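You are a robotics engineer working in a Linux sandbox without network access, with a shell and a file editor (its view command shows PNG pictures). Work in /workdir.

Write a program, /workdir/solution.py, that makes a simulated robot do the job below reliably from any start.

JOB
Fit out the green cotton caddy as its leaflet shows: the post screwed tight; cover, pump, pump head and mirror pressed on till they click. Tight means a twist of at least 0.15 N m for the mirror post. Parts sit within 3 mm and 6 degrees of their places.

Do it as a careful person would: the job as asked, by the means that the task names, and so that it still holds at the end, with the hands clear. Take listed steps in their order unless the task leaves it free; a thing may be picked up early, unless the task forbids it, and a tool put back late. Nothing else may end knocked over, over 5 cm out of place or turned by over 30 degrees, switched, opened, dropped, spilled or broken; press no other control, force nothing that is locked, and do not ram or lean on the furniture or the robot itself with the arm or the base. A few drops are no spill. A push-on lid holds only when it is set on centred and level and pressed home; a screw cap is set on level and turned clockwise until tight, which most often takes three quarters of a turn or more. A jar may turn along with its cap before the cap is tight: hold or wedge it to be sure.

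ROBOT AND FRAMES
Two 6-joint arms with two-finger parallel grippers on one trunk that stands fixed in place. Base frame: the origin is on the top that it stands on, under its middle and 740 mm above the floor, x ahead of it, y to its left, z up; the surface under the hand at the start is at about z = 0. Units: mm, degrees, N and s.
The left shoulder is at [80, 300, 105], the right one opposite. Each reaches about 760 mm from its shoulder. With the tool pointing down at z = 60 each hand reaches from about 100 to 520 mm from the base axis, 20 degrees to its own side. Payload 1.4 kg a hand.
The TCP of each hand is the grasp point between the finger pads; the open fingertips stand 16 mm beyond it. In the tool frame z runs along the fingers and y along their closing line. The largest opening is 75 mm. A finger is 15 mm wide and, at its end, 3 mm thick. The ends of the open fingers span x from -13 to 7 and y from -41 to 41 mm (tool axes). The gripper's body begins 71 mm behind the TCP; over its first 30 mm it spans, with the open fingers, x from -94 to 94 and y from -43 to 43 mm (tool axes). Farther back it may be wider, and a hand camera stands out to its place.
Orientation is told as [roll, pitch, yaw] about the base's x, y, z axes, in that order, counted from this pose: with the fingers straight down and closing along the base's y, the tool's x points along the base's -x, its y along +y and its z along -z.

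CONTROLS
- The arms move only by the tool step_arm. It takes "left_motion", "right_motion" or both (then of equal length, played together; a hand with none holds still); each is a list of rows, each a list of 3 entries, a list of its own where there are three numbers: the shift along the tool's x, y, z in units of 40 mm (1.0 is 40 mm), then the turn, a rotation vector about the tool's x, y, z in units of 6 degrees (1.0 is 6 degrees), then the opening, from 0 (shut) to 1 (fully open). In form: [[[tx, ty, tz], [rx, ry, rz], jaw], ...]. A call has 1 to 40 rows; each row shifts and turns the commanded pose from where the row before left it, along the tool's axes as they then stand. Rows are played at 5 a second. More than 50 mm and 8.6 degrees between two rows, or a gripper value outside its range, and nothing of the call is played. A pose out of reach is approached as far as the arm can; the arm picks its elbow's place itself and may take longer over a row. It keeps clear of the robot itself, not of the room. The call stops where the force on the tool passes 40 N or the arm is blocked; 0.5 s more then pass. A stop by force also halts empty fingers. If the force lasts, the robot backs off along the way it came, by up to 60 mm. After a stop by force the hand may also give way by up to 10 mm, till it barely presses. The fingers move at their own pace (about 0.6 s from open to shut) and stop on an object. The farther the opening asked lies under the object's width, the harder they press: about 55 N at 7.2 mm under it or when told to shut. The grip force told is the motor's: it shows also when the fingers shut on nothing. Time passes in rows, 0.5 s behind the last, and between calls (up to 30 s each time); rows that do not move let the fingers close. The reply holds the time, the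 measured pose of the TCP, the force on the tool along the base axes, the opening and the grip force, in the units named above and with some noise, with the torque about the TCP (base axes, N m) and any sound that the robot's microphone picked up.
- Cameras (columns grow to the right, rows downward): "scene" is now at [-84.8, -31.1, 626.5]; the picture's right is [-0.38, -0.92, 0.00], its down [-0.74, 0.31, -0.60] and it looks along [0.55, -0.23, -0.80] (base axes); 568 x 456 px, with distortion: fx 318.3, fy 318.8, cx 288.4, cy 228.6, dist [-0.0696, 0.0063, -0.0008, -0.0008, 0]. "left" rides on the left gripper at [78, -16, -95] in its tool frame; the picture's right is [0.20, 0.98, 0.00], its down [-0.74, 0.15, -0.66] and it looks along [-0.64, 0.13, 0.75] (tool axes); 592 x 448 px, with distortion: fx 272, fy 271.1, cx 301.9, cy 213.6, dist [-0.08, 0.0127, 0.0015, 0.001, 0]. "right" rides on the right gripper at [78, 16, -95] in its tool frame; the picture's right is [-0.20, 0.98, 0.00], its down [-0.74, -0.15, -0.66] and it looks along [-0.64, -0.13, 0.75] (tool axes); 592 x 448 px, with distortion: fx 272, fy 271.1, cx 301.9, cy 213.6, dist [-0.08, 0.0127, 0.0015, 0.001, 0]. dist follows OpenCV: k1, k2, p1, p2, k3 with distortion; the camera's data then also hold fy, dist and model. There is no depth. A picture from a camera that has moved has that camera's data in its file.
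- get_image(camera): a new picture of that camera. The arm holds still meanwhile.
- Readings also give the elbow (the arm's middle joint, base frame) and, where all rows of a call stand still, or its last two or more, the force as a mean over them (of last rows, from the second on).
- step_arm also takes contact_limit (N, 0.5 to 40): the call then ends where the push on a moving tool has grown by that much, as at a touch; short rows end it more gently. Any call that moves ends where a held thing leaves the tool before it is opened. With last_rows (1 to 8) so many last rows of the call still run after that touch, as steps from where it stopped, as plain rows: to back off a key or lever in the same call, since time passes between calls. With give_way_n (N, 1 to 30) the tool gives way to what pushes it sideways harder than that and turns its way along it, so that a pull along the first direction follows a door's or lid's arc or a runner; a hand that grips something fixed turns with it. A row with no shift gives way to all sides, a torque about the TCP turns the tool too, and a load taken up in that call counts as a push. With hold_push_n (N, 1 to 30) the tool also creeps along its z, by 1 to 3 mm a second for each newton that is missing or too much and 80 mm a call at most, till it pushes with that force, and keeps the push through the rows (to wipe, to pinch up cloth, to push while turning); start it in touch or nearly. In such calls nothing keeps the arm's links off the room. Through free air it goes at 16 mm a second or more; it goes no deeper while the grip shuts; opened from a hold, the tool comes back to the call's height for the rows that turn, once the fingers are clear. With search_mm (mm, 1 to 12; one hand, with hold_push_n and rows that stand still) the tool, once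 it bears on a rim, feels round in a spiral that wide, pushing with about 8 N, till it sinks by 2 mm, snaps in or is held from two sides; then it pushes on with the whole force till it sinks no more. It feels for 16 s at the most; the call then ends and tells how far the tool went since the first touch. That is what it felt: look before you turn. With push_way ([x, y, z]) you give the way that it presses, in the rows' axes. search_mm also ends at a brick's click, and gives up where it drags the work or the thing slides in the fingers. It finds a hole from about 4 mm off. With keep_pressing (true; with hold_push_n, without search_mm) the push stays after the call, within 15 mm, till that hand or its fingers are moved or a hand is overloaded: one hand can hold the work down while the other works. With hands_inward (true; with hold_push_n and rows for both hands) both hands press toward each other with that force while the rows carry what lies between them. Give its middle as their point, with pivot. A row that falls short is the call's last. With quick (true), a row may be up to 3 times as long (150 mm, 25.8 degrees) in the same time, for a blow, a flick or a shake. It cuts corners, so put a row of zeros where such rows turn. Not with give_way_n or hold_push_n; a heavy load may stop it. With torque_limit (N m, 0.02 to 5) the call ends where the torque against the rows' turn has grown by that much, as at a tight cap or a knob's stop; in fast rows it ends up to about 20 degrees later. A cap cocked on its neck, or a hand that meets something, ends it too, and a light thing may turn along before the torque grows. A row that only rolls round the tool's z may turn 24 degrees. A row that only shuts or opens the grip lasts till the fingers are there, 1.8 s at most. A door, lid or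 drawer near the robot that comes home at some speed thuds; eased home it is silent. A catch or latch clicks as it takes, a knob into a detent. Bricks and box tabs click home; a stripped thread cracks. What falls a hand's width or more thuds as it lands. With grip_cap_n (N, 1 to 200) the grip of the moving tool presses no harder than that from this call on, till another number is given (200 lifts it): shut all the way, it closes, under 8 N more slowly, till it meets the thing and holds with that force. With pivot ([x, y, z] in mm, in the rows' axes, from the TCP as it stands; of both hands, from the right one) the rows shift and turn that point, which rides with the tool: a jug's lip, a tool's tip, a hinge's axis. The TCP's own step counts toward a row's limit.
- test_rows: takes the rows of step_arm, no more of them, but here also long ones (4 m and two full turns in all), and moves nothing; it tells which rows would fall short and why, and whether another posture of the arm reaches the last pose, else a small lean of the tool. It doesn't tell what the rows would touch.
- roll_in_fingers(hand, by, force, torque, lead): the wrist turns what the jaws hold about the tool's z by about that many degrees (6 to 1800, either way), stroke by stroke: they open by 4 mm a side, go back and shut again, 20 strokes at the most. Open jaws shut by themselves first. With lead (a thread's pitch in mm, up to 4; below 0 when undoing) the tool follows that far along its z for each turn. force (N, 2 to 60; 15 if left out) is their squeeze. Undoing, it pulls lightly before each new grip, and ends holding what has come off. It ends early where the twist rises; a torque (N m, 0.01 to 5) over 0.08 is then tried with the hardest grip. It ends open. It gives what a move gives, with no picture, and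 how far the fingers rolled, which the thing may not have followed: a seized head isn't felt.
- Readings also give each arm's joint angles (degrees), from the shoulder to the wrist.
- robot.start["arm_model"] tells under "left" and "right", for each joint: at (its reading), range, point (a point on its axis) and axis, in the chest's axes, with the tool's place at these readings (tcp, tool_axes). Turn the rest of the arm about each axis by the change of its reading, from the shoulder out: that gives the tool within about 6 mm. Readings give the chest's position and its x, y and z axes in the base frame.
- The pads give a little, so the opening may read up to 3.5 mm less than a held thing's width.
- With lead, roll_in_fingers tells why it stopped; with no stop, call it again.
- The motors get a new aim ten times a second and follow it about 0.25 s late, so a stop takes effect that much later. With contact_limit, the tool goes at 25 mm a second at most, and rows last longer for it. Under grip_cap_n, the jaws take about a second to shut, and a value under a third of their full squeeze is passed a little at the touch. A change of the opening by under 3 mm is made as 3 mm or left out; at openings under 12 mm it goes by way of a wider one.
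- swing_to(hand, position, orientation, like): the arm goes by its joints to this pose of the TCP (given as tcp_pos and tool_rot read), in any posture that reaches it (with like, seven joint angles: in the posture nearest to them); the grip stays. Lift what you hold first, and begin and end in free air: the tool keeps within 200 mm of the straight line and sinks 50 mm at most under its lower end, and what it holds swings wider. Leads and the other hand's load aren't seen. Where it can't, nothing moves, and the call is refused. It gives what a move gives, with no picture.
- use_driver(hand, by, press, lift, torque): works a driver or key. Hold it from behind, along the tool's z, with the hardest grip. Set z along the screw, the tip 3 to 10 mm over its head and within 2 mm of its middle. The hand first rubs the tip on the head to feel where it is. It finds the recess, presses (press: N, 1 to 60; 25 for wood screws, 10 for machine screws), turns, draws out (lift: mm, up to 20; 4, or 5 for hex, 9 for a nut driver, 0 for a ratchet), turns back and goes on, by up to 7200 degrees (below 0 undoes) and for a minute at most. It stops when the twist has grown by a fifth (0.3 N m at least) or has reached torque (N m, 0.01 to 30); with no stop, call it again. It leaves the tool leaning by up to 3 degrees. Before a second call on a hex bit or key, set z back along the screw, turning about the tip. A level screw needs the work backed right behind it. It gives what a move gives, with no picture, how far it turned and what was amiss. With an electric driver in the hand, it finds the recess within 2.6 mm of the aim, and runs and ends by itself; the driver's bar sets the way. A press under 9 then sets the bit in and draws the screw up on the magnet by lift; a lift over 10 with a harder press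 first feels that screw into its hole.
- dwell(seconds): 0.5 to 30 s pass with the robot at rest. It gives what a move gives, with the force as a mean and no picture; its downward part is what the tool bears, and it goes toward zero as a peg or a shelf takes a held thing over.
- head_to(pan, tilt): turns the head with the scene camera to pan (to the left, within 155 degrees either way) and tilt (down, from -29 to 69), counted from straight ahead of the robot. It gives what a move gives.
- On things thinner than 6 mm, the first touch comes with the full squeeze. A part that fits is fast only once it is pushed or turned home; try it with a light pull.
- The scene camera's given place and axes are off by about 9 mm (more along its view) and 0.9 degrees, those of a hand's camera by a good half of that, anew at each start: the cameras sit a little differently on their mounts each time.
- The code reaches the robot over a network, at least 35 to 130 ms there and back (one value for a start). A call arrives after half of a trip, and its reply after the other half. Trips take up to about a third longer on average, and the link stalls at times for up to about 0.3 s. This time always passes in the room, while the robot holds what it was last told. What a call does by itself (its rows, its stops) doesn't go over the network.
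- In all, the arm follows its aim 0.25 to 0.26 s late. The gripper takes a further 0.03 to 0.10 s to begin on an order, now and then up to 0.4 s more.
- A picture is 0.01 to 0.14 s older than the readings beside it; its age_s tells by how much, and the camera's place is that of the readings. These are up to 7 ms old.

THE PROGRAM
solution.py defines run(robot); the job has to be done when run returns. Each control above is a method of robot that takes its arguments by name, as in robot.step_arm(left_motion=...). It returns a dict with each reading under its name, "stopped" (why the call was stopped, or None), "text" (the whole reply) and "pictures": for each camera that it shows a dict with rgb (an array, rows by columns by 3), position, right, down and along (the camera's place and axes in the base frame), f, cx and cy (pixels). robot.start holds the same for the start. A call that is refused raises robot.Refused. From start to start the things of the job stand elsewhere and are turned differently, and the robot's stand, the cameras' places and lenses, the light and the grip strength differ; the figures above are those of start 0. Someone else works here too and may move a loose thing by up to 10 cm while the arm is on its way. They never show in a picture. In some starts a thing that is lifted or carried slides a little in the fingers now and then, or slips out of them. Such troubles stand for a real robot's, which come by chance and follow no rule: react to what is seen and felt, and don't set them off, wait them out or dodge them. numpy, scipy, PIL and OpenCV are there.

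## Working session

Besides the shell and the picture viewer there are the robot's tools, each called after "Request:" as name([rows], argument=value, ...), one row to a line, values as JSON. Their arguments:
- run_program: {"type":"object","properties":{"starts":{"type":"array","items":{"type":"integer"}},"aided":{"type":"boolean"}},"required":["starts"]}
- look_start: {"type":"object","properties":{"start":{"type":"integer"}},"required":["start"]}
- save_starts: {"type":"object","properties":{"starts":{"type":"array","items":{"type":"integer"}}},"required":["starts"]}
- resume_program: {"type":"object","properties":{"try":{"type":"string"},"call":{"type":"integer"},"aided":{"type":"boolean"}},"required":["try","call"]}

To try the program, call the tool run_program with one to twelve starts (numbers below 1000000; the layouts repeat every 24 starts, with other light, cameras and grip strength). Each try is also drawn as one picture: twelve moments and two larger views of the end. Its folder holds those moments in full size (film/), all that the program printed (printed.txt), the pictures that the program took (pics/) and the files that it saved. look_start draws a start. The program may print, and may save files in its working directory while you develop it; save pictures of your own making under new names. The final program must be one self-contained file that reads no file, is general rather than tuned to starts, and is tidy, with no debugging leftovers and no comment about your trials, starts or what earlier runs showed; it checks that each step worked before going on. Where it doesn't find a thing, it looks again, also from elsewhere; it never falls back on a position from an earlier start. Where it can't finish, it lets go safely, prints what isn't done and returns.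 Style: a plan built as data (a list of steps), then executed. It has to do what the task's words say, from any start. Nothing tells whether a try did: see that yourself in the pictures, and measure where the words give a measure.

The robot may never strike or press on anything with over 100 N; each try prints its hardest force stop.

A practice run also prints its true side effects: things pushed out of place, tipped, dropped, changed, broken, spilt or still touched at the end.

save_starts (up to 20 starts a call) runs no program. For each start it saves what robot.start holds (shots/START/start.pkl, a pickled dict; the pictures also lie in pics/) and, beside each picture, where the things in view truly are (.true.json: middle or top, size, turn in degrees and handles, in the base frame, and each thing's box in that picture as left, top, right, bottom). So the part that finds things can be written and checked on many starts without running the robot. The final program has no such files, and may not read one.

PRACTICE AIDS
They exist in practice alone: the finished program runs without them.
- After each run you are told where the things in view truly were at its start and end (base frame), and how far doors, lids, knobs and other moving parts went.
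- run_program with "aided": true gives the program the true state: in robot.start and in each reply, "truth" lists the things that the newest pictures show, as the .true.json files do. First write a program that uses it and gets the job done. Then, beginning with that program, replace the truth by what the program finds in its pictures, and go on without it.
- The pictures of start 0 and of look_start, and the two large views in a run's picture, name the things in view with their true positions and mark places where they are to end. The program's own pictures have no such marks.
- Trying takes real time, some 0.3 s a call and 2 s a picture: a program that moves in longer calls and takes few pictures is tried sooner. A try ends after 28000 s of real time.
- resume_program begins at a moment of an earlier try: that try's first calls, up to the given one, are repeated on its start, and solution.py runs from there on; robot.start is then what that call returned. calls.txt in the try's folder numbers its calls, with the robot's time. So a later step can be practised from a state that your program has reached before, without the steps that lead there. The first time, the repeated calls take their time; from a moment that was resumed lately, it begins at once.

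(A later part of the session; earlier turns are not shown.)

```bash
cd /workdir; ls; wc -l src/*.py; cat src/70_job.py
```

```text
dev
pics
runs
shots
solution.py
src
src_024
src_025
src_033
start0
v
   97 src/10_geom.py
  178 src/20_shapes.py
   44 src/25_things.py
   50 src/27_plan.py
  233 src/30_pictures.py
  275 src/40_arms.py
  125 src/50_room.py
  133 src/55_choice.py
   91 src/58_search.py
   34 src/60_setup.py
  637 src/70_job.py
 1897 total
# ---------------------------------------------------------------- the job

ATTEMPTS = 6
PECKS = (0, 0, 0, .7, -.7, 0, 1.4, -1.4, 0, .7, -.7, 2.1, -2.1, 0, 1.4, -1.4)   # side steps while feeling for a way in
FORCES = {'press': (8, 12, 16, 20, 25, 30, 35), 'set': (3, 6, 9), 'screw': (0, 3)}
TIGHT = .24     # N m


class Hold:
    """A part in a hand. Its pose in the tool's frame is measured anew in each picture, starting from the anchor."""

    def __init__(self, name, choice, anchor, home):
        self.name, self.choice, self.arm, self.home = name, choice, choice.arm, home
        self.grip, self.shape = choice.grip, SHAPES[kind(name)]
        self.anchor = self.pose = anchor

    def lost(self):
        return self.arm.reading('width') < self.grip.width * .6 or 'left the tool' in self.arm.reply['text']

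    def foot(self):
        return (self.arm.tool() @ self.pose)[:3, 3]

    def tool_for(self, seat):
        """The tool's pose that has the part upright on this seat."""
        return seat @ self.choice.release @ inv(self.pose @ self.choice.grasp)

    def seated(self, seat):
        """The part's pose once it stands on this seat."""
        return seat @ self.choice.release @ inv(self.choice.grasp)

    def load(self):
        return moved(self.pose, self.shape.hull)

    def lower_by(self, height):
        """Corrects the part's height, as felt at a touch, without changing where it shows in the picture."""
        sight = (self.pose - self.arm.camera_in_hand)[:3, 3]
        shift = pose(-height * sight / (sight @ self.pose[:3, 2]))
        self.anchor, self.pose = shift @ self.pose, shift @ self.pose


class Job:
    def __init__(self, robot):
        self.robot, self.room, self.first_poses, self.traces = robot, Room(), {}, {}
        self.arms = {side: Arm(robot, side) for side in ('right', 'left')}
        self.arms['left'].twin, self.arms['right'].twin = self.arms.values()
        self.view, self.scene_error, self.scene_gain, self.calibrated = None, np.eye(4), None, False
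        self.fitted, self.misses, self.hold, self.attempt = [], [], None, 0

    def travel(self, arm, goal, load=None, wanted=16, room=None):
        for leg in (room or self.room).route(arm, goal, load, wanted):
            arm.play(leg)

    def park(self, arm):
        if apart(arm.tool(), PARKS[arm.side]) > 50:
            self.travel(arm, PARKS[arm.side], wanted=25)
        if not arm.rests:
            arm.settle(PARKS[arm.side])

    # ---- getting ready

    def get_ready(self):
        for arm in self.arms.values():
            start = arm.tool()
            lifted = tool_pose(start[:3, 3] + [20, 0, 85], heading(start @ DOWN), 25)
            arm.play(arm.line(raised(start, 15)))
            arm.play(arm.line(lifted))
            arm.play(Room.sweep(arm, arm.joints_for(lifted), arm.joints_for(PARKS[arm.side])))
        self.survey()
        for arm in self.arms.values():
            self.persist(self.calibrate, arm)
        self.calibrated = True
        if self.missing():
            self.survey()

    def calibrate(self, arm):
        """Finds an arm's errors from sights of the caddy, and the place of its fingers in its camera."""
        caddy, pictures, seen, misfits = self.room.poses['caddy'], [], [], np.zeros(0)
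        arm.grip(75)
        for joints in caddy_views(arm, self.room, 10):
            self.travel(arm, arm.tool_at(joints), wanted=20 if seen else 35)
            arm.settle(arm.tool_at(joints))
            picture, guess = arm.look(), caddy
            arm.mounts.append(twist(inv(arm.chain(arm.joints())[-1]) @ camera_pose(picture.data)))
            for spread in [[8, 8, 8, 3, 3, 3]] * (2 if len(seen) < 3 else 0) + [[4, 4, 4, 1.5, 1.5, 1.5]]:
                match = self.measure(picture, 'caddy', spread, guess, picture.camera)
                guess = match.pose
            if match.edges > .6 and match.seen > 150:
                pictures.append(picture.data)
                seen.append(inv(picture.camera) @ match.pose)
                misfits = arm.calibrate(pictures, seen, caddy)
        self.park(arm)
        log(arm.side, 'misfits', misfits)
        if (misfits < 3).sum() < 7:
            raise Trouble('the %s hand does not see the caddy where it should' % arm.side)
        blend = dict(picture.data, rgb=np.mean([data['rgb'] for data in pictures], 0))
        fingers = Fit(Picture(blend, np.eye(4), picture.gain), hand_shape(75), inv(arm.camera_in_hand),
                      [1.5, 1.5, 2, .1, .1, .1]).match()
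        log('  fingers', twist(fingers.pose @ arm.camera_in_hand), np.round(fingers[1:], 2).tolist())
        arm.camera_in_hand = inv(fingers.pose)

    # ---- finding the things

    def missing(self):
        return [step for step in PLAN if step.part not in self.room.poses]

    def ruled_out(self, name, frame):
        """Whether a hand has twice looked in vain for such a part at this pose."""
        return sum(kind(name) == kind(other) and apart(frame, wrong) < 15 for other, wrong in self.misses) > 1

    def stored(self):
        """The parts that are taken to be in the rack, and their seats there."""
        gone = self.fitted + [name for name, first in self.first_poses.items()
                              if apart(self.traces[name], first) > 20 or self.ruled_out(name, first)]
        return {name: seat for name, seat in RACK_SEATS.items() if name not in gone}

    def overview(self, view=HEAD_VIEWS[0]):
        if view != self.view:
            self.view = pan, tilt = view
            self.robot.head_to(pan=pan, tilt=tilt)
        data = self.robot.get_image(camera='scene')['pictures']['scene']
        picture = Picture(data, camera_pose(data) @ self.scene_error, self.scene_gain)
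        picture.own = np.vstack([arm.planes() for arm in self.arms.values()])
        self.scene_gain = picture.gain
        return picture

    def lookouts(self):
        """Pictures of the table, from one place after another."""
        for view in HEAD_VIEWS:
            picture, usual = self.overview(view), view == HEAD_VIEWS[0]
            if self.find_caddy(picture, 6 if usual else 30):
                if usual:
                    self.scene_error = inv(camera_pose(picture.data)) @ picture.camera
                yield picture
        for arm in self.arms.values() if self.calibrated else ():
            for lookout in arm.tool_at(LOOKOUTS[arm.side]):
                self.travel(arm, lookout, wanted=40)
                yield arm.look()
            self.park(arm)

    def survey(self):
        """Finds everything that is not yet fitted, looking on from elsewhere while a part is missing."""
        poses = self.room.poses
        loose = [name for name in LOOSE + list(RACK_SEATS) if name not in self.fitted + list(self.stored())]
        before = {name: poses.pop(name) for name in loose if name in poses}
        lost = [name for name in self.traces if name not in before or lies(before[name])]
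        for picture in self.lookouts():
            self.find_stands(picture)
            picture.blockers = np.vstack([picture.own, self.room.blockers()])
            wanted = [name for name in loose if name not in poses]
            for name, frame in sight_loose(picture, self.room, wanted, self.traces, lost, self.ruled_out).items():
                still = name in before and name not in lost and apart(before[name], frame) < 6
                poses[name] = before[name] if still else frame
            lost = list(self.traces)
            for step in self.missing():
                if step.part in self.first_poses and PLAN.index(step) == len(self.fitted):
                    self.find_on_seat(picture, step)
            log('SURVEY missing', [step.part for step in self.missing()], survey_errors(self))
            if not self.missing():
                break
        if 'caddy' not in poses:
            raise Trouble('the caddy is not to be seen')
        self.first_poses, self.traces = dict(poses, **self.first_poses), dict(poses, **self.traces)

    def find_caddy(self, picture, tolerance):
        """Finds the caddy in a scene picture, and by it corrects the pose of that picture's camera."""
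        poses, picture.blockers = self.room.poses, picture.own
        parts = [(SHAPES[kind(name)], inv(poses['caddy']) @ poses[name]) for name in self.fitted]
        found = sight_caddy(picture, SHAPES['caddy'].loaded(parts))
        if found is not None:
            known = poses.setdefault('caddy', flattened(found))
            if apart(found, known) > tolerance or abs(heading(inv(known) @ found)) > tolerance / 3:
                self.move_caddy(flattened(found))
            picture.camera = poses['caddy'] @ inv(found) @ picture.camera
        return found is not None

    def find_stands(self, picture):
        """Finds the leaflet, and the rack with the parts that stand in it."""
        poses, picture.blockers = self.room.poses, picture.own
        stored = self.stored()
        rack = SHAPES['rack'].loaded([(SHAPES[name], seat) for name, seat in stored.items()])
        for name, shape, turns, step, contents in (('leaflet', SHAPES['leaflet'], np.arange(-12, 13, 6), 10, {}),
                                                   ('rack', rack, np.arange(-36, 37, 8), 6, stored)):
            if not poses.keys() >= {name, *contents}:
                found = sightings(picture, shape, turns, step, 3)
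                if found and found[0].merit > 1.1:
                    poses[name] = found[0].pose
                    poses.update({part: found[0].pose @ seat for part, seat in contents.items()})

    def find_on_seat(self, picture, step):
        """Looks whether a part that has left the fingers stands on its seat."""
        seat = self.seat(step)
        match = self.measure(picture, step.part, [1, 1, 3, 0, 0, 0], seat)
        log('  on seat', step.part, twist(inv(seat) @ match.pose), np.round(match[1:], 2).tolist())
        if match.edges > .4 and match.colour > .4 and match.seen > 20 and not self.ruled_out(step.part, seat):
            self.room.poses[step.part] = match.pose
            if step.finish in ('set', 'slide') and (match.pose - seat)[2, 3] < 4:
                self.fitted.append(step.part)

    def watch(self):
        """Makes sure that nothing has been moved since the last survey."""
        picture = self.overview()
        for name in [name for name in ['caddy'] + LOOSE if name in self.room.poses and name not in self.fitted]:
            match = self.measure(picture, name, [3, 3, 0, 0, 0, 10 * (name == 'bottle')])
            if match.share > .5 and (match.edges < .5 if name == 'caddy' else match.edges < .33 and match.bare > .5):
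                log('  WATCH', name, np.round(match[1:], 2).tolist())
                raise Trouble('the %s has been moved' % name)

    # ---- measuring

    def measure(self, picture, name, spread, guess=None, about=None):
        """Fits a thing to a picture, minding what stands in front of it."""
        shape, guess = SHAPES[kind(name)], self.room.poses[name] if guess is None else guess
        about = shape.middle(guess) if about is None and lies(guess) else about
        blockers = [picture.own, self.room.blockers([name])]
        if self.hold and self.hold.name != name:
            blockers.append(self.hold.shape.opaque @ inv(picture.tool @ self.hold.pose))
        picture.blockers = np.vstack(blockers)
        return Fit(picture, shape, guess, spread, about).match()

    def move_caddy(self, frame):
        change = frame @ inv(self.room.poses['caddy'])
        for name in ['caddy'] + self.fitted:
            self.room.poses[name] = change @ self.room.poses[name]

    def seat(self, step):
        return pose(moved(self.room.poses[step.host], step.seat), (0, 0, heading(self.room.poses['caddy'])))

    def see_seat(self, picture, step, first):
        """The step's seat as this picture shows it. The first look also follows the caddy where it has shifted."""
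        seat, width = self.seat(step), 3 if first else 1.5
        caddy = self.measure(picture, 'caddy', [width, width, .7, .2, .2, width / 3], about=flattened(seat))
        log('  caddy', twist(inv(seat) @ caddy.pose @ inv(self.room.poses['caddy']) @ seat), np.round(caddy[1:], 2).tolist())
        seen = caddy.edges > .35 and caddy.seen > 60
        shift = caddy.pose @ inv(self.room.poses['caddy']) if seen else np.eye(4)
        if step.host != 'caddy':
            play, guess = PLAY[step.host] + (not seen), shift @ self.room.poses[step.host]
            host = self.measure(picture, step.host, [play, play, .5, .5, .5, .5], guess, shift @ seat)
            log('  host', twist(inv(shift @ seat) @ host.pose @ inv(guess) @ shift @ seat), np.round(host[1:], 2).tolist())
            if host.edges > .35 and host.seen > 20:
                shift = host.pose @ inv(guess) @ shift
            elif not seen:
                raise Trouble('the %s is not where it was' % step.host)
        elif not seen:
            raise Trouble('the caddy is not where it was')
        if first and seen and caddy.seen > 150:
            self.move_caddy(flattened(caddy.pose))
        return flattened(shift @ seat, (shift @ seat)[2, 3])

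    def see_part(self, picture, name, width, least):
        """Measures a part where it stands; gives the match, or None if less than this share of its edges shows."""
        frame = self.room.poses[name]
        flat = lies(frame) or name != 'cup' and GRIPS[kind(name)].turns is not None
        leaning = 4 * (name in ('brush', 'spatula') and not lies(frame))
        turns = (0, -30, 30) if name == 'bottle' and width > 3 and not lies(frame) else (0,)
        match = max((self.measure(picture, name, [width, width, .6, leaning, leaning, 1.5 * width * flat],
                                  frame @ spin(2, turn)) for turn in turns), key=lambda match: match.edges)
        log('  part', name, twist(inv(frame) @ match.pose), np.round(match[1:], 2).tolist())
        if match.edges > least and match.seen > 30:
            self.room.poses[name] = raised(match.pose, frame[2, 3] - match.pose[2, 3])
            return match

    def tell_ends(self, picture, name):
        """Finds which way round a clear part lies: the table shows through more at its open end."""
        shape, frame = SHAPES[name], self.room.poses[name]
        discs = [shape.solids[0].ring(end, 5)[0] * [.5, .5, 1] for end in (0, 1)]
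        foot, top = (np.median(sample(picture.hue, picture.project(disc, frame)) @ [0, 1, -1]) for disc in discs)
        log('  ends', round(foot * 100), round(top * 100), [mean(picture.unblocked(disc, frame)) for disc in discs])
        if (foot > top) == (name == 'tube'):
            self.room.poses[name] = frame @ pose((0, 0, shape.height), (180, 0, 0))
< truncated lines 294-359 >
...and norm(twist(inv(planned) @ grasp)[3:]) < 8:
                if tightness(self.room, arm, grasp, opening, 20, [name]) < bearable:
                    return choice
        raise Trouble('the %s is seen differently from each side' % name)

    def look_over(self, arm, name):
        """Measures the part under a hand, and its neighbours."""
        poses = self.room.poses
        if not self.attempt:
            self.watch()
        picture = arm.look()
        for other in LOOSE + list(RACK_SEATS):
            if other in poses and other not in self.fitted + [name] and apart(poses[other], poses[name]) < 120:
                self.see_part(picture, other, 3, .5)
        if not (self.see_part(picture, name, 5, .45 if name in CLEAR else .31) or self.see_part(picture, name, 12, .45)):
            if name not in self.fitted:
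                self.misses.append((name, poses.pop(name)))
            raise Trouble('the %s is not where it was' % name)
        if name in CLEAR and lies(poses[name]):
            self.tell_ends(picture, name)

    def grasp(self, name, choice):
        """Lowers the hand round a part, looking as it goes, and shuts the fingers on it."""
        arm, grip, poses, bias = choice.arm, choice.grip, self.room.poses, np.zeros(3)
        arm.slide(raised(poses[name] @ choice.grasp, self.headroom(arm, poses[name] @ choice.grasp, name) - 8))
        above = self.see_part(arm.look(), name, 1.5, .4)
        for _ in range(3):
            arm.slide(pose(bias) @ poses[name] @ choice.grasp)
            picture = arm.look()
            match = self.see_part(picture, name, 1.5, .4 if grip.width > 6 or not above else above.edges - .12)
            frame = match.pose if match else poses[name]
            short = (frame @ choice.grasp - picture.tool)[:3, 3]
            log('  grasp off', twist(inv(frame @ choice.grasp) @ picture.tool))
            if norm(short) < 3:
                break
            bias = np.clip(bias + .7 * short, -4, 4)
        if norm(short) > 6:
            raise Trouble('the hand does not get down to the %s' % name)
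        if not self.attempt:
            self.watch()
        width, held = arm.shut(grip.force), inv(picture.tool) @ frame
        log('  width', width, arm.reading('grip_force'))
        if not grip.width * .6 < width < grip.width + 3:
            raise Trouble('the fingers did not close on the %s' % name)
        self.hold = Hold(name, choice, pose((0, -(held @ [0, 0, grip.height, 1])[1], 0)) @ held, poses.pop(name))

    def lift(self):
        arm = self.hold.arm
        arm.slide(raised(arm.tool_at(arm.target), lift_from(self.hold.home)), 10)
        self.see_held(arm.look())

    def pass_rim(self, step, seat, rim):
        """Pecks with the held part till it sinks past a rim at this height over the seat; gives the seat."""
        hold, arm, bias = self.hold, self.hold.arm, np.zeros(3)
        aim = hold.tool_for(seat)
        arm.slide(raised(aim, rim + 4), 4)
        seat = self.line_up(step)
        log('  at', rim, 0, hold.foot() - seat[:3, 3])
        for number, aside in enumerate(PECKS):
            aim = pose(aside * unit(aim[:3, 0] * [1, 1, 0])) @ hold.tool_for(seat)
            clear = raised(arm.tool(), max(0, rim + 2 - (hold.foot() - seat[:3, 3])[2]))
            arm.follow(arm.joints_for(np.array([clear] + [pose(bias + [0, 0, rim + z]) @ aim for z in (5, 5, 3)])))
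            free = hold.foot() - seat[:3, 3]
            bias[:2] = np.clip(bias[:2] - .7 * (arm.tool() @ hold.pose - aim @ hold.pose)[:2, 3], -5, 5)
            arm.follow(arm.joints_for(np.array([pose(bias + [0, 0, rim + z]) @ aim for z in (2, 1, -1, -3, -5, -7)])))
            seat = self.line_up(step)
            over = (hold.foot() - seat[:3, 3])[2] - rim
            log('  at', rim, number + 1, hold.foot() - seat[:3, 3], 'free', free, 'bias', bias, arm.reading('ft_force'))
            if over < -2.5:
                return seat
            hold.lower_by(np.clip(.7 * over, 0, 3))
        raise Trouble('the %s does not go in' % step.part)

    def press_home(self, step, seat):
        """Lowers the held part on to its seat and presses as its step needs; tells whether it is home."""
        hold, arm, point = self.hold, self.hold.arm, seat[:3, 3]
        if step.finish == 'slide':
            arm.slide(raised(hold.tool_for(seat), step.rims[0] - 14), 4)
            return True
        arm.slide(hold.tool_for(seat), 4)
        for force in FORCES[step.finish]:
            arm.push(point, [force] * 3)
            short = (hold.foot() - point)[2]
            log('  push', force, hold.foot() - point, arm.reading('ft_force'))
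            home = {'press': arm.clicked, 'screw': short < 5.5,
                    'set': short < 2.5 or force == FORCES['set'][-1] and short < step.rims[-1] - 6}[step.finish]
            if home:
                break
        arm.push(point, [0] * 2)
        log('  low', hold.foot() - point)
        return home

    def enter(self, step):
        """Takes the held part over its seat and past the rims there; gives the seat."""
        hold = self.hold
        self.travel(hold.arm, raised(hold.tool_for(self.seat(step)), step.rims[0] + 16), hold.load(), wanted=12)
        seat = self.line_up(step, True)
        for rim in step.rims:
            seat = self.pass_rim(step, seat, rim)
        return seat

    def place(self, step):
        """Brings the held part to its seat, unless it stands there already, and sets or presses it in."""
        hold = self.hold
        hold.arm.clicked = False
        if apart(hold.home, self.seat(step)) < 5 and (hold.home - self.seat(step))[2, 3] < step.rims[-1] - 2:
            seat = self.line_up(step, True)
        else:
            self.lift()
            seat = self.enter(step)
        for _ in range(3):
            if self.press_home(step, seat):
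                hold.home = hold.seated(self.seat(step))
                return self.fitted.append(step.part)
            over = (hold.foot() - seat[:3, 3])[2] - step.rims[-1]
            hold.lower_by(over * (abs(over) < 4))
            seat = self.pass_rim(step, seat, step.rims[-1])
        raise Trouble('the %s does not go home' % step.part)

    def let_go(self, spare=7):
        """Opens the fingers round the held part, which stands at its home, and lifts the hand off it."""
        hold, arm = self.hold, self.hold.arm
        arm.play(arm.joints()[None])
        arm.grip(hold.grip.width + spare)
        self.room.poses[hold.name], self.traces[hold.name], self.hold = hold.home, hold.home, None
        arm.slide(raised(arm.tool(), self.headroom(arm, arm.tool(), hold.name)), 8)

    def hold_caddy(self, arm, post):
        """Sets the shut fingers into the caddy's far well and presses on its floor."""
        tool, room = choose_press(self.room, arm, post)
        if tool is None:
            raise Trouble('the %s hand cannot hold the caddy' % arm.side)
        arm.grip(0, PRESSER.force)
        self.travel(arm, raised(tool, 30), room=room)
        arm.slide(tool)
        arm.push(moved(tool, [0, 0, PRESSER.depth]), [4, 8, 10, 10])
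        log('  holding', lean(tool @ DOWN), heading(tool @ DOWN), arm.reading('ft_force'))

    @staticmethod
    def stroke(arm, foot, way):
        """The joint angles that turn the tool round the upright through this point, as far as the arm can."""
        level = tool_pose((*foot[:2], arm.tool()[2, 3]), heading(arm.tool() @ DOWN))
        path = arm.joints_for(level @ spin(2, way * np.arange(0, 250, 6)))
        return path[:np.argmax(np.r_[arm.margin(path), 0][1:] < 4) + 1]

    def screw(self):
        """Turns the held post clockwise, stroke by stroke, until the wrist bends under the twist."""
        arm, foot = self.hold.arm, self.hold.home[:3, 3]
        self.hold_caddy(arm.twin, foot)
        for number in range(14):
            path = self.stroke(arm, foot, 1)
            for part in np.array_split(path, 1 + len(path) // 11):
                part = np.vstack([part, part[-1:]])
                arm.follow(part, 3 * arm.bends(part, foot))
                log('  turn', number, 'z', round(arm.tool()[2, 3], 1), 'twist', round((arm.target - arm.joints())[5] * STIFFNESS[5], 2), arm.reading('ft_torque') * 100)
                if (arm.target - arm.joints())[5] * STIFFNESS[5] > TIGHT:
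                    return
            arm.play(arm.joints()[None])
            arm.grip(40)
            arm.follow(self.stroke(arm, foot, -1))
            arm.shake(arm.tool_at(arm.target))
            arm.shut(45)
        raise Trouble('the post does not get tight')

    def do(self, step):
        """Carries out a step of the plan, or what is left of it after a trouble."""
        name = step.part
        if name in self.fitted and step.finish != 'screw':
            return
        if name not in self.room.poses:
            raise Trouble('the %s is not to be seen' % name)
        if self.strayed('caddy'):
            self.drag_caddy_back()
        if lies(self.room.poses[name]):
            self.stand_up(step)
        if self.strayed(name) and not self.chooser(step, self.seat(step))(self.arms.values()):
            self.bring_back(name)
        choice = self.approach(name, self.chooser(step, self.seat(step)))
        self.grasp(name, choice)
        if name not in self.fitted:
            self.place(step)
        if step.finish == 'screw':
            self.screw()
            self.stand_back()
        else:
            self.let_go()
        if step.finish in ('set', 'slide'):
            self.inspect(choice.arm, step)

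    # ---- when something goes wrong

    def strayed(self, name):
        return name not in self.fitted and apart(self.room.poses[name], self.first_poses[name]) > 25

    def drag_caddy_back(self):
        """Draws the caddy by the wall of a free well to where it first stood, if the way there is free."""
        poses, goal = self.room.poses, self.first_poses['caddy']
        way = np.vstack([moved(frame, SHAPES['caddy'].hull[::2]) for frame in between(poses['caddy'], goal, 10, 3)])
        pinch = choose_pinch(self.room, self.arms.values(), self.fitted, goal)
        log('DRAG', twist(inv(poses['caddy']) @ goal), pinch and pinch[0].side, self.room.distances(way, ['caddy'] + self.fitted).min())
        if pinch is None or self.room.distances(way, ['caddy'] + self.fitted).min() < 2:
            return
        arm, grip, tool = pinch
        self.stand_back()
        arm.grip(grip.width + SPARE)
        self.travel(arm, raised(poses['caddy'] @ tool, 30))
        self.see_seat(arm.look(), Step('wall', 'caddy', tool[:3, 3], (), None), True)
        arm.slide(poses['caddy'] @ tool)
        if arm.shut(grip.force) < grip.width * .6:
            raise Trouble('the fingers did not close on the caddy')
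        for force in range(4, 24, 3):
            rest, path = (goal @ tool - arm.tool())[:3, 3] * [1, 1, 0], arm.line(goal @ tool, 8)
            log('  drag', force, rest, arm.reading('ft_force'), twist(inv(goal @ tool) @ arm.tool()))
            if norm(rest) < 6:
                break
            arm.follow(path, arm.bends(path, arm.tool_at(path)[:, :3, 3], force * unit(rest) + [0, 0, 3]))
        arm.play(arm.joints()[None])
        arm.grip(grip.width + SPARE)
        self.move_caddy(flattened(arm.tool() @ inv(tool)))
        self.stand_back()
        self.survey()

    def bring_back(self, name):
        """Returns a part to where it first stood, from a place where the hand that has to fit it cannot take it."""
        home = self.first_poses[name]
        if self.room.distances(moved(home, SHAPES[kind(name)].hull), [name]).min() > 3:
            self.grasp(name, self.approach(name, self.chooser(Step(name, None, None, (6,), 'set'), home)))
            self.lift()
            self.put_down(self.hold.seated(home))

    def stand_up(self, step):
        """Stands a lying part up again: where it is, where a part has stood before, or loosely on its seat."""
        name = step.part
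        spots = [SHAPES[kind(name)].middle(self.room.poses[name])]
        spots += [flattened(self.first_poses[other]) for other in [name] + self.fitted if other in LOOSE]
        for _ in range(3):
            choice = self.approach(name, lambda arms: choose_righting(self.room, arms, step, self.seat(step), spots))
            self.grasp(name, choice)
            self.lift()
            if name in RACK_SEATS and not lies(choice.goal):
                self.hold.home = raised(self.hold.seated(self.enter(step)), 5 * (step.finish == 'press'))
                self.let_go()
            else:
                self.put_down(self.hold.seated(choice.goal))
            if not lies(choice.goal):
                return
        raise Trouble('the %s cannot be stood up' % name)

    def put_down(self, home):
        """Sets the held part down at this pose."""
        hold, arm, lift = self.hold, self.hold.arm, lift_from(home)
        self.travel(arm, raised(home @ inv(hold.pose), lift), hold.load(), wanted=12)
        hold.home = home
        with suppress(Trouble):
            self.see_held(arm.look())
        arm.shake(raised(home @ inv(hold.pose), lift - 8))
        arm.slide(home @ inv(hold.pose), 4)
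        log('  down', twist(inv(home) @ arm.tool() @ hold.pose))
        self.let_go(SPARE)

    def stand_back(self):
        """Empties the hands and takes them out of the way."""
        if self.hold and self.hold.name in self.fitted:
            self.let_go()
        elif self.hold and not self.hold.lost():
            self.put_down(self.hold.home)
        elif self.hold:
            self.traces[self.hold.name], self.hold = pose(self.hold.foot()), None
        for arm in self.arms.values():
            if arm.opening == 0 and arm.reading('width') > 2:
                arm.grip(arm.reading('width') + SPARE)
            self.park(arm)

    def persist(self, action, subject):
        """Does something; after a trouble it stands back, looks at everything anew and tries again."""
        for self.attempt in range(ATTEMPTS):
            try:
                for arm in self.arms.values() if self.attempt > 1 else ():
                    arm.doubt_aim()
                if self.attempt:
                    self.stand_back()
                    self.survey()
                return action(subject)
            except Trouble as trouble:
                log('TROUBLE', trouble)
                if self.attempt == ATTEMPTS - 1:
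                    raise
                print('Trying again: %s.' % trouble)


def run(robot):
    job, undone = Job(robot), list(PLAN)
    try:
        job.get_ready()
        while undone:
            job.persist(job.do, undone[0])
            del undone[0]
    except (Trouble, robot.Refused) as trouble:
        print('Not fitted: %s (%s).' % (', '.join(step.part for step in undone), trouble))
    try:
        job.stand_back()
    except (Trouble, robot.Refused) as trouble:
        print('The hands are not clear: %s.' % trouble)
```

```bash
cd /workdir; cat src/27_plan.py src/55_choice.py
```

```text
# ---------------------------------------------------------------- the plan

# A grip: the width between the fingers, the height on the part's axis at which they meet it, how far beyond the TCP
# that is, the squeeze (N), and the turns about the axis (None: any) and sideways rolls that leave it the same grip.
Grip = namedtuple('Grip', 'width height depth force turns rolls', defaults=(None, (0,)))
GRIPS = {
    'dish': Grip(52, 11, 10, 20),
    'post': Grip(22, 78, 3, 30),
    'pot': Grip(54, 27, 7, 25),
    'bottle': Grip(40, 47, 3, 30, (0, 90, 180, 270)),
    'tube': Grip(58, 66, 2, 15),
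    'pads': Grip(50, 25, 8, 6),
    'bundle': Grip(41, 57, 3, 12),
    'pump': Grip(29, 50.5, 9, 50),
    'cover': Grip(54, 42, 3, 30),
    'head': Grip(34, 16.5, 6, 50),
    'lid': Grip(18, 22.5, 8, 20),
    'spatula': Grip(4, 72, 2, 25, (0, 180)),
    'brush': Grip(23, 95, 2, 20),
    'mirror': Grip(64, 48, 0, 50, (90, 270), (0, 12, -12, 24, -24)),
}
LYING_GRIPS = dict(GRIPS, post=Grip(22, 78, 8, 30), brush=Grip(23, 95, 7, 20), spatula=Grip(18, 75, 14, 15),
                   mirror=Grip(64, 48, 12, 30))

# A step: the part, the thing that takes it, its seat in that thing's frame, the heights over the seat at which it has
# to pass a rim, and how it is finished: set down, let slide down a tube, pressed till it clicks or screwed tight.
Step = namedtuple('Step', 'part host seat rims finish')
PLAN = [
    Step('dish', 'caddy', (99, 13, 19), (13,), 'set'),
    Step('post', 'caddy', (99, 13, 22.4), (10,), 'screw'),
    Step('pot', 'caddy', (-28, 0, 5), (13,), 'set'),
    Step('bottle', 'caddy', (34, 0, 5), (13,), 'set'),
    Step('tube', 'caddy', (-97, 0, 5), (13,), 'set'),
    Step('pads 1', 'tube', (0, 0, 4), (74,), 'slide'),
    Step('pads 2', 'tube', (0, 0, 34), (44,), 'slide'),
    Step('bundle', 'pot', (0, 0, 4), (36,), 'set'),
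    Step('pump', 'bottle', (0, 0, 18), (51, 11), 'press'),
    Step('cover', 'pot', (0, 0, 30), (46, 10), 'press'),
    Step('head', 'pump', (0, 0, 61), (9,), 'press'),
    Step('lid', 'tube', (0, 0, 71), (7,), 'set'),
    Step('spatula', 'caddy', (114, -28.2, 3), (15,), 'set'),
    Step('brush', 'caddy', (79, -28.2, 3), (15,), 'set'),
    Step('mirror', 'post', (0, 0, 87), (10,), 'press'),
]
PLAY = {'tube': .6, 'pot': .8, 'bottle': 1.2, 'pump': 1.3, 'post': .8}   # how far a host may stand off its seat
WELLS = {'tube': 29.8, 'pot': 27.8, 'bottle': 20.9}     # half the width of each part's well
CLEAR = ('tube', 'cover')
CADDY_SIDE, RACK_TOP = 42.9, 44
RACK_SEATS = {'pump': pose((-78, 0, 4)), 'brush': pose((-28, 0, 24)), 'spatula': pose((22, 0, 24)),
              'mirror': pose((79, 0, 44), (0, 0, 90))}
# ---------------------------------------------------------------- choosing a grasp

# A choice: the tool's poses in the part's frame where it is taken and where it is set down, and the pose it goes to.
Choice = namedtuple('Choice', 'cost arm grip grasp release goal')
SPARE = 12      # how much wider than a part the fingers open
TILTS = (10, 5, 15, 0, 20, 25, 30, 35)
PRESSER = Grip(0, 0, 16, 20)        # the shut fingers, pressing with their tips


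def cheapest(choices):
    return min(choices, key=lambda choice: choice.cost, default=None)


def grip_pose(grip, turn, tilt, roll=0):
    return tool_pose((0, 0, grip.height), turn, tilt, roll) @ pose((0, 0, -grip.depth))


def tightness(room, arm, tool, opening, lift, without):
    """How awkward it is to have the hand at this pose and lift it from there; infinite where that cannot be."""
    joints = arm.joints_for(np.array([raised(tool, height) for height in np.linspace(0, lift, 3)]))
    margin, points = arm.margin(joints).min(), hand_points(arm, opening)
    if margin < 2.5:
        return np.inf
    floor = moved(tool, points[points[:, 2] < -15])[:, 2].min()
    wide = min(floor, room.clearance(arm, joints, points[len(FINGERS):], without)) / 2
    gap = min(wide, room.clearance(arm, joints, points[:len(FINGERS)], without))
    near = apart(tool, arm.foot) < 240 or apart(tool, np.eye(4)) < 260
    if gap < .3 or near and not arm.clears_robot(arm.joints_for(raised(tool, -4))):
        return np.inf
    return max(0, 12 / (gap + 1) - 1) + max(0, 7 - margin) / 4


def best_turn(room, arm, grip, leaning, frame, lift, spare, without, swing=0):
    """The cheapest way to have the hand on a part at this pose, and lift it: the cost and the tool's pose there.

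    leaning holds the tool's tilt and roll, spare the extra opening and swing the turn wished, from straight outward.
    """
    wished, best = arm.bearing(frame) - heading(frame) + swing, (np.inf, None)
    turns = wished - swing + np.arange(-105, 106, 15) if grip.turns is None else grip.turns
    for turn in sorted(turns, key=lambda turn: abs(wrap(turn - wished))):
        cost, tool = (wrap(turn - wished) / 60) ** 2, frame @ grip_pose(grip, turn, *leaning)
        if cost < best[0]:
            cost += tightness(room, arm, tool, grip.width + spare, lift, without)
            best = (cost, tool) if cost < best[0] else best
    return best


def lift_from(frame):
    """How far a part at this pose is lifted before it is carried."""
    return max(20, RACK_TOP + 12 - frame[2, 3]) if frame[2, 3] > 2 and not lies(frame) else 20


def choose(room, arms, step, seat, attempt=0):
    """The cheapest choice for taking a step's part and setting it on the seat; later attempts prefer other ones."""
    name, screwed = step.part, step.finish == 'screw'
    grip, frame, random, choices = GRIPS[kind(name)], room.poses[name], np.random.default_rng(attempt), []
    entry = 14 if step.finish == 'slide' else step.rims[0]
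    low = raised(seat, step.rims[0] - entry)
    arms = [arm for arm in arms if arm.side == 'right' or not screwed]
    for roll, arm, tilt in product(grip.rolls, arms, (0,) if screwed else TILTS):
        reach = max(apart(frame, arm.foot), apart(seat, arm.foot))
        cost = abs(tilt - 8) / 12 + abs(roll) / 10 + reach / 200 + min(attempt, 2) * random.random()
        if not choices or cost < cheapest(choices).cost:
            taking, grasp = best_turn(room, arm, grip, (tilt, roll), frame, lift_from(frame) + 5, SPARE, [name])
            if grasp is not None:
                setting, release = best_turn(room, arm, grip, (tilt, roll), low, entry + 14, 7, [name], 75 * screwed)
                if release is not None:
                    cost += taking + setting
                    choices.append(Choice(cost, arm, grip, inv(frame) @ grasp, inv(low) @ release, seat))
    return cheapest(choices)


def side_choices(room, arms, name, frame, tilts, goals, lift):
    """The choices for taking a lying part, with the tool at these tilts from its axis, to one of the goals."""
    grip, up = LYING_GRIPS[kind(name)], np.degrees(np.arctan2(frame[2, 1], frame[2, 0]))
    for arm, tilt, side in product(arms, tilts, (1, -1)):
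        tool = grip_pose(grip, up + 90 + 90 * side, tilt * side)
        taking = tightness(room, arm, frame @ tool, grip.width + SPARE, 30, [name]) + apart(frame, arm.foot) / 200
        for goal in goals if np.isfinite(taking) else ():
            setting = tightness(room, arm, goal @ tool, grip.width + SPARE, lift, [name])
            if np.isfinite(setting):
                turn = norm(twist(inv(frame) @ goal)[3:]) / 60
                yield Choice(taking + setting + turn + apart(frame, goal) / 100, arm, grip, tool, tool, goal)


def choose_righting(room, arms, step, seat, spots):
    """The choice for standing a lying part up or, failing that, for laying it so that it can be.

    It is stood on one of the spots on the table; a part from the rack, which cannot stand there, on its seat.
    """
    name, tilts = step.part, (55, 62, 70, 48)
    shape, frame = SHAPES[kind(name)], room.poses[name]

    def free(rest):
        goals = [spot @ spin(2, turn) @ rest for spot in spots for turn in range(0, 360, 30)]
        return [goal for goal in goals if room.distances(moved(goal, shape.hull[::3]), [name]).min() > 15]

    if name in RACK_SEATS:
        upright, lift = seat @ spin(2, np.arange(0, 360, 180 if GRIPS[name].turns else 15)), step.rims[0] + 14
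    else:
        upright, lift = free(np.eye(4)), 50
    direct = cheapest(side_choices(room, arms, name, frame, tilts, upright, lift))
    if direct:
        goal = seat if name in RACK_SEATS else direct.goal
        return direct._replace(release=inv(goal) @ direct.goal @ direct.release, goal=goal)
    turnings = side_choices(room, arms, name, frame, (90, 72, 108), free(shape.lying()), 30)
    for turning in sorted(turnings, key=lambda choice: choice.cost)[:40]:
        if any(choice.cost < 11 for choice in side_choices(room, arms, name, turning.goal, tilts[:2], upright, lift)):
            return turning


def choose_press(room, arm, post):
    """The tool's pose for pressing on the floor of the caddy's far well, clear of the other hand on the post."""
    spot = room.poses['caddy'] @ pose((-100, 0, 4))
    room = Room(room.poses, swing=pose(post, (0, 0, arm.twin.bearing(pose(post)))))
    options = [(cost + (30 - tilt) / 10, tool) for tilt in range(30, 0, -5)
               for cost, tool in [best_turn(room, arm, PRESSER, (tilt, 0), spot, 30, 0, ['caddy'])]]
    return min(options, key=lambda option: option[0])[1], room


def choose_pinch(room, arms, fitted, goal):
    """The arm, the grip and the tool's pose in the caddy's frame for dragging it to the goal by a wall, or None."""
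    caddy, options = room.poses['caddy'], []
    wells = [(step.seat[0], WELLS[step.part]) for step in PLAN if step.part in WELLS and step.part not in fitted]
    for arm, (x, inner), side, turn, tilt in product(arms, wells, (1, -1), (0, 180), TILTS[::2]):
        grip, wall = Grip(CADDY_SIDE - inner, 16, 8, 30, (turn,)), pose((x, side * (CADDY_SIDE + inner) / 2, 0))
        costs, tools = zip(*[best_turn(room, arm, grip, (tilt, 0), frame @ wall, 30, SPARE, ['caddy'])
                             for frame in (caddy, goal)])
        if np.isfinite(costs).all():
            options.append((sum(costs) + abs(x) / 50 + tilt / 20, (arm, grip, inv(caddy) @ tools[0])))
    return min(options, key=lambda option: option[0], default=(0, None))[1]
```

```bash
cd /workdir; sed -n 228,300p src/70_job.py; cat dev/x8.py; cat dev/hooks.py
```

```text
    def see_seat(self, picture, step, first):
        """The step's seat as this picture shows it. The first look also follows the caddy where it has shifted."""
        seat, width = self.seat(step), 3 if first else 1.5
        caddy = self.measure(picture, 'caddy', [width, width, .7, .2, .2, width / 3], about=flattened(seat))
        log('  caddy', twist(inv(seat) @ caddy.pose @ inv(self.room.poses['caddy']) @ seat), np.round(caddy[1:], 2).tolist())
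        seen = caddy.edges > .35 and caddy.seen > 60
        shift = caddy.pose @ inv(self.room.poses['caddy']) if seen else np.eye(4)
        if step.host != 'caddy':
            play, guess = PLAY[step.host] + (not seen), shift @ self.room.poses[step.host]
            host = self.measure(picture, step.host, [play, play, .5, .5, .5, .5], guess, shift @ seat)
            log('  host', twist(inv(shift @ seat) @ host.pose @ inv(guess) @ shift @ seat), np.round(host[1:], 2).tolist())
            if host.edges > .35 and host.seen > 20:
                shift = host.pose @ inv(guess) @ shift
            elif not seen:
                raise Trouble('the %s is not where it was' % step.host)
        elif not seen:
            raise Trouble('the caddy is not where it was')
        if first and seen and caddy.seen > 150:
            self.move_caddy(flattened(caddy.pose))
        return flattened(shift @ seat, (shift @ seat)[2, 3])

    def see_part(self, picture, name, width, least):
        """Measures a part where it stands; gives the match, or None if less than this share of its edges shows."""
        frame = self.room.poses[name]
        flat = lies(frame) or name != 'cup' and GRIPS[kind(name)].turns is not None
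        leaning = 4 * (name in ('brush', 'spatula') and not lies(frame))
        turns = (0, -30, 30) if name == 'bottle' and width > 3 and not lies(frame) else (0,)
        match = max((self.measure(picture, name, [width, width, .6, leaning, leaning, 1.5 * width * flat],
                                  frame @ spin(2, turn)) for turn in turns), key=lambda match: match.edges)
        log('  part', name, twist(inv(frame) @ match.pose), np.round(match[1:], 2).tolist())
        if match.edges > least and match.seen > 30:
            self.room.poses[name] = raised(match.pose, frame[2, 3] - match.pose[2, 3])
            return match

    def tell_ends(self, picture, name):
        """Finds which way round a clear part lies: the table shows through more at its open end."""
        shape, frame = SHAPES[name], self.room.poses[name]
        discs = [shape.solids[0].ring(end, 5)[0] * [.5, .5, 1] for end in (0, 1)]
        foot, top = (np.median(sample(picture.hue, picture.project(disc, frame)) @ [0, 1, -1]) for disc in discs)
        log('  ends', round(foot * 100), round(top * 100), [mean(picture.unblocked(disc, frame)) for disc in discs])
        if (foot > top) == (name == 'tube'):
            self.room.poses[name] = frame @ pose((0, 0, shape.height), (180, 0, 0))

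    def see_held(self, picture):
        """Measures the held part in the fingers, and notices when it has slid there."""
        hold = self.hold
        guess = picture.tool @ hold.anchor
        about = guess @ pose((0, 0, hold.grip.height), (0, 0, heading(hold.choice.grasp @ spin(2, 90)) + 90))
        edge_on = hold.grip.width < 6
        match, slid = (self.measure(picture, hold.name, spread, guess, about)
                       for spread in ([1, .5, .6, 1.2, 2.5, 1], [3, .7, .6 if edge_on else 6, 2, 8, 1]))
        log('  held', twist(inv(about) @ match.pose @ inv(guess) @ about), np.round(match[1:3], 2).tolist(), 'wide', twist(inv(about) @ slid.pose @ inv(guess) @ about), round(slid.edges, 2), hold.arm.reading('width'))
        if slid.edges > match.edges + .1:
            log('  SLID')
            match, hold.anchor = slid, inv(picture.tool) @ slid.pose
        if match.edges < .3 or hold.lost():
            raise Trouble('the %s is not in the hand as it should be' % hold.name)
        hold.pose = inv(picture.tool) @ match.pose

    def line_up(self, step, first=False):
        """Looks at the held part and at its seat; gives the seat."""
        picture = self.hold.arm.look()
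        self.see_held(picture)
        return self.see_seat(picture, step, first)

    def inspect(self, arm, step):
        """Looks whether a part that was let go sits on its seat."""
        picture = arm.look()
        seat = self.see_seat(picture, step, True)
        guess = pose((seat - self.seat(step))[:3, 3]) @ self.room.poses[step.part]
        match = self.measure(picture, step.part, [1, 1, 3, 1.5, 1.5, 1], guess)
        log('  seated', twist(inv(guess) @ match.pose), np.round(match[1:], 2).tolist())
        if match.edges < .28 or (match.pose - guess)[2, 3] > 4.5:
# lets the step's part fall somewhere on its way, then lets the job recover
def truth_of(job,name):
    job.overview();return [(t['centre'],t['tilt'],t['yaw']) for t in STATE['last'] if NAMES.get(t['name'])==kind(name)]
_place=Job.enter;DUE=set()
def _dropping(job,step):
    if step.part in DUE:
        DUE.discard(step.part);hold,arm=job.hold,job.hold.arm
        legs=job.room.route(arm,raised(hold.tool_for(job.seat(step)),step.rims[0]+16),hold.load(),12);path=np.vstack(legs)
        k=1+int(RNG.random()*len(path)*.85);arm.play(path[:k]);at=hold.foot();arm.grip(hold.grip.width+16);arm.shut(hold.grip.force)
        log('DROPPED',step.part,k,len(path),at);raise Trouble('dev drop')
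    return _place(job,step)
Job.enter=_dropping
_survey=Job.survey
def _survey2(job):
    _survey(job);n=STATE.get('part')
    if n:log('  TRUE',n,[(t['centre'],t['tilt']) for t in STATE['truth'].get([a for a,v in NAMES.items() if v==kind(n)][0],[])],'seen',n in job.room.poses and (SHAPES[kind(n)].middle(job.room.poses[n])[:2,3],round(lean(job.room.poses[n]))))
Job.survey=_survey2
def main(robot):
    global RNG
    job,first=restore(robot);RNG=np.random.default_rng(int(robot.start['t']*10)+SEED)
    for k in range(first,LAST):
        step=PLAN[k];STATE['quiet']=[a for a,v in NAMES.items() if v==kind(step.part)][0];STATE['part']=step.part
        if step.host!='caddy' and step.host not in job.fitted:continue
        if k in DROP:DUE.add(step.part)
        try:job.persist(job.do,step);log('RESULT ok',step.part)
        except Trouble as e:
            log('RESULT FAILED',step.part,e);job.stand_back();job.fitted.append(step.part);job.room.poses.setdefault(step.part,pose((900,900,0)))
    job.stand_back()
# ---- development hooks
import pickle,time as _time,traceback
np.set_printoptions(precision=1,suppress=True,linewidth=220)
OUT=open('out.txt','w');LOG=dict(calls=[],fits=[],pics=[]);STATE=dict(truth={},t=0,n=0)
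def log(*a): print('[%d %.0f]'%(STATE['n'],STATE['t']),*a,file=OUT,flush=True)
class Spy:
    def __init__(s,r):
        s.r=r;s.start=r.start;s.Refused=r.Refused;s.note(r.start)
    def note(s,rd):
        seen={}
        for t in rd.get('truth',[]) or []:
            seen.setdefault(t['name'],[]).append(t)
        for n,l in seen.items():
            old=STATE['truth'].get(n)
            if old and len(old)==len(l)==1 and abs(np.array(old[0]['centre'])-l[0]['centre']).max()>1.5 and not STATE.get('quiet')==n:log('   TRUTH',n,old[0]['centre'],'->',l[0]['centre'],'yaw',l[0]['yaw'],'tilt',l[0]['tilt'])
            if not old or len(l)>=len(old):STATE['truth'][n]=l
        STATE['last']=rd.get('truth')
    def __getattr__(s,name):
        def f(**k):
            rd=getattr(s.r,name)(**k);STATE['t']=rd.get('t',STATE['t']);STATE['n']+=name!='test_rows'
            if name=='get_image':
                s.note(rd);d=rd['pictures'][k['camera']];d['id']=len(LOG['pics']);LOG['pics'].append(dict(data=dict(d,rgb=cv2.imencode('.png',d['rgb'])[1]),truth=rd.get('truth'),n=STATE['n']))
            else:
                LOG['calls'].append(dict(name=name,k=k,n=STATE['n'],rd={a:b for a,b in rd.items() if a not in('pictures','truth')}))
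                extra=[l for l in rd['text'].split('\n') if not l.startswith(('t:','left_','right_','chest','head pan','truth')) and 'joints allow' not in l]
                if (extra or rd.get('stopped')) and name!='test_rows':log('   SAYS',name,rd.get('stopped'),' | '.join(extra)[:400])
            return rd
        return f
_match=Fit.match
def _logged(self,*a,**k):
    m=_match(self,*a,**k);name=next((n for n,s in SHAPES.items() if s is self.shape),'hand');p=self.picture
    LOG['fits'].append(dict(name=name,n=STATE['n'],match=tuple(m),guess=self.about@self.local,about=self.about,basis=self.basis,pics=[dict(id=p.data.get('id'),camera=p.camera,gain=p.gain,blockers=p.blockers.astype(np.float32),tool=getattr(p,'tool',None))]))
    return m
Fit.match=_logged
def survey_errors(job):
    tp=true_poses(STATE['last'] or [])
    if 'caddy' not in dict(tp):return {n:T[:2,3].round().tolist() for n,T in job.room.poses.items()}
    E=job.room.poses['caddy']@inv(dict(tp)['caddy'])
    return ' '.join('%s %.0f'%(n[:4],min([apart(F,E@T) for k,T in tp if k==kind(n)],default=-1)) for n,F in job.room.poses.items())
import base64,zlib
def snapshot(job,k):
    st=dict(k=k,n=STATE['n'],job={a:b for a,b in job.__dict__.items() if a not in('robot','arms','room')},room=job.room.__dict__,
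      arms={s:{a:b for a,b in A.__dict__.items() if a not in('robot','reply','twin')} for s,A in job.arms.items()},state={a:b for a,b in STATE.items()})
    LOG.setdefault('snaps',{})[k]=pickle.dumps(st);log('SNAP',k)
def restore(robot):
    if 'arm_model' in robot.start and robot.start.get('t',0)==0 or 'RESUME' not in globals():return None,0
    snaps=[pickle.loads(s) for s in pickle.loads(zlib.decompress(base64.b64decode(RESUME)))]
    st=min(snaps,key=lambda s:abs(s['state']['t']-robot.start['t']));late=abs(st['state']['t']-robot.start['t'])>1.5
    job=Job.__new__(Job);job.__dict__.update(st['job']);job.robot=robot;job.room=Room();job.room.__dict__.update(st['room']);job.arms={}
    for s,d in st['arms'].items():
        A=job.arms[s]=Arm.__new__(Arm);A.__dict__.update(d);A.robot=robot;A.clicked=False;A.reply=robot.start
        if late or not hasattr(A,'doubt'):A.lose_aim();A.opening=max(0,float(A.reading('width')))
    job.arms['left'].twin,job.arms['right'].twin=job.arms['right'],job.arms['left'];job.__dict__.setdefault('view',None);job.__dict__.setdefault('traces',dict(job.first_poses))
    STATE.update(st['state']);return job,st['k']
def run(robot):
    t0=_time.time()
    try: main(Spy(robot))
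    except Exception: log(traceback.format_exc());print(traceback.format_exc()[-600:])
    finally: log('real s',round(_time.time()-t0));pickle.dump(LOG,open('log.pkl','wb'))
```

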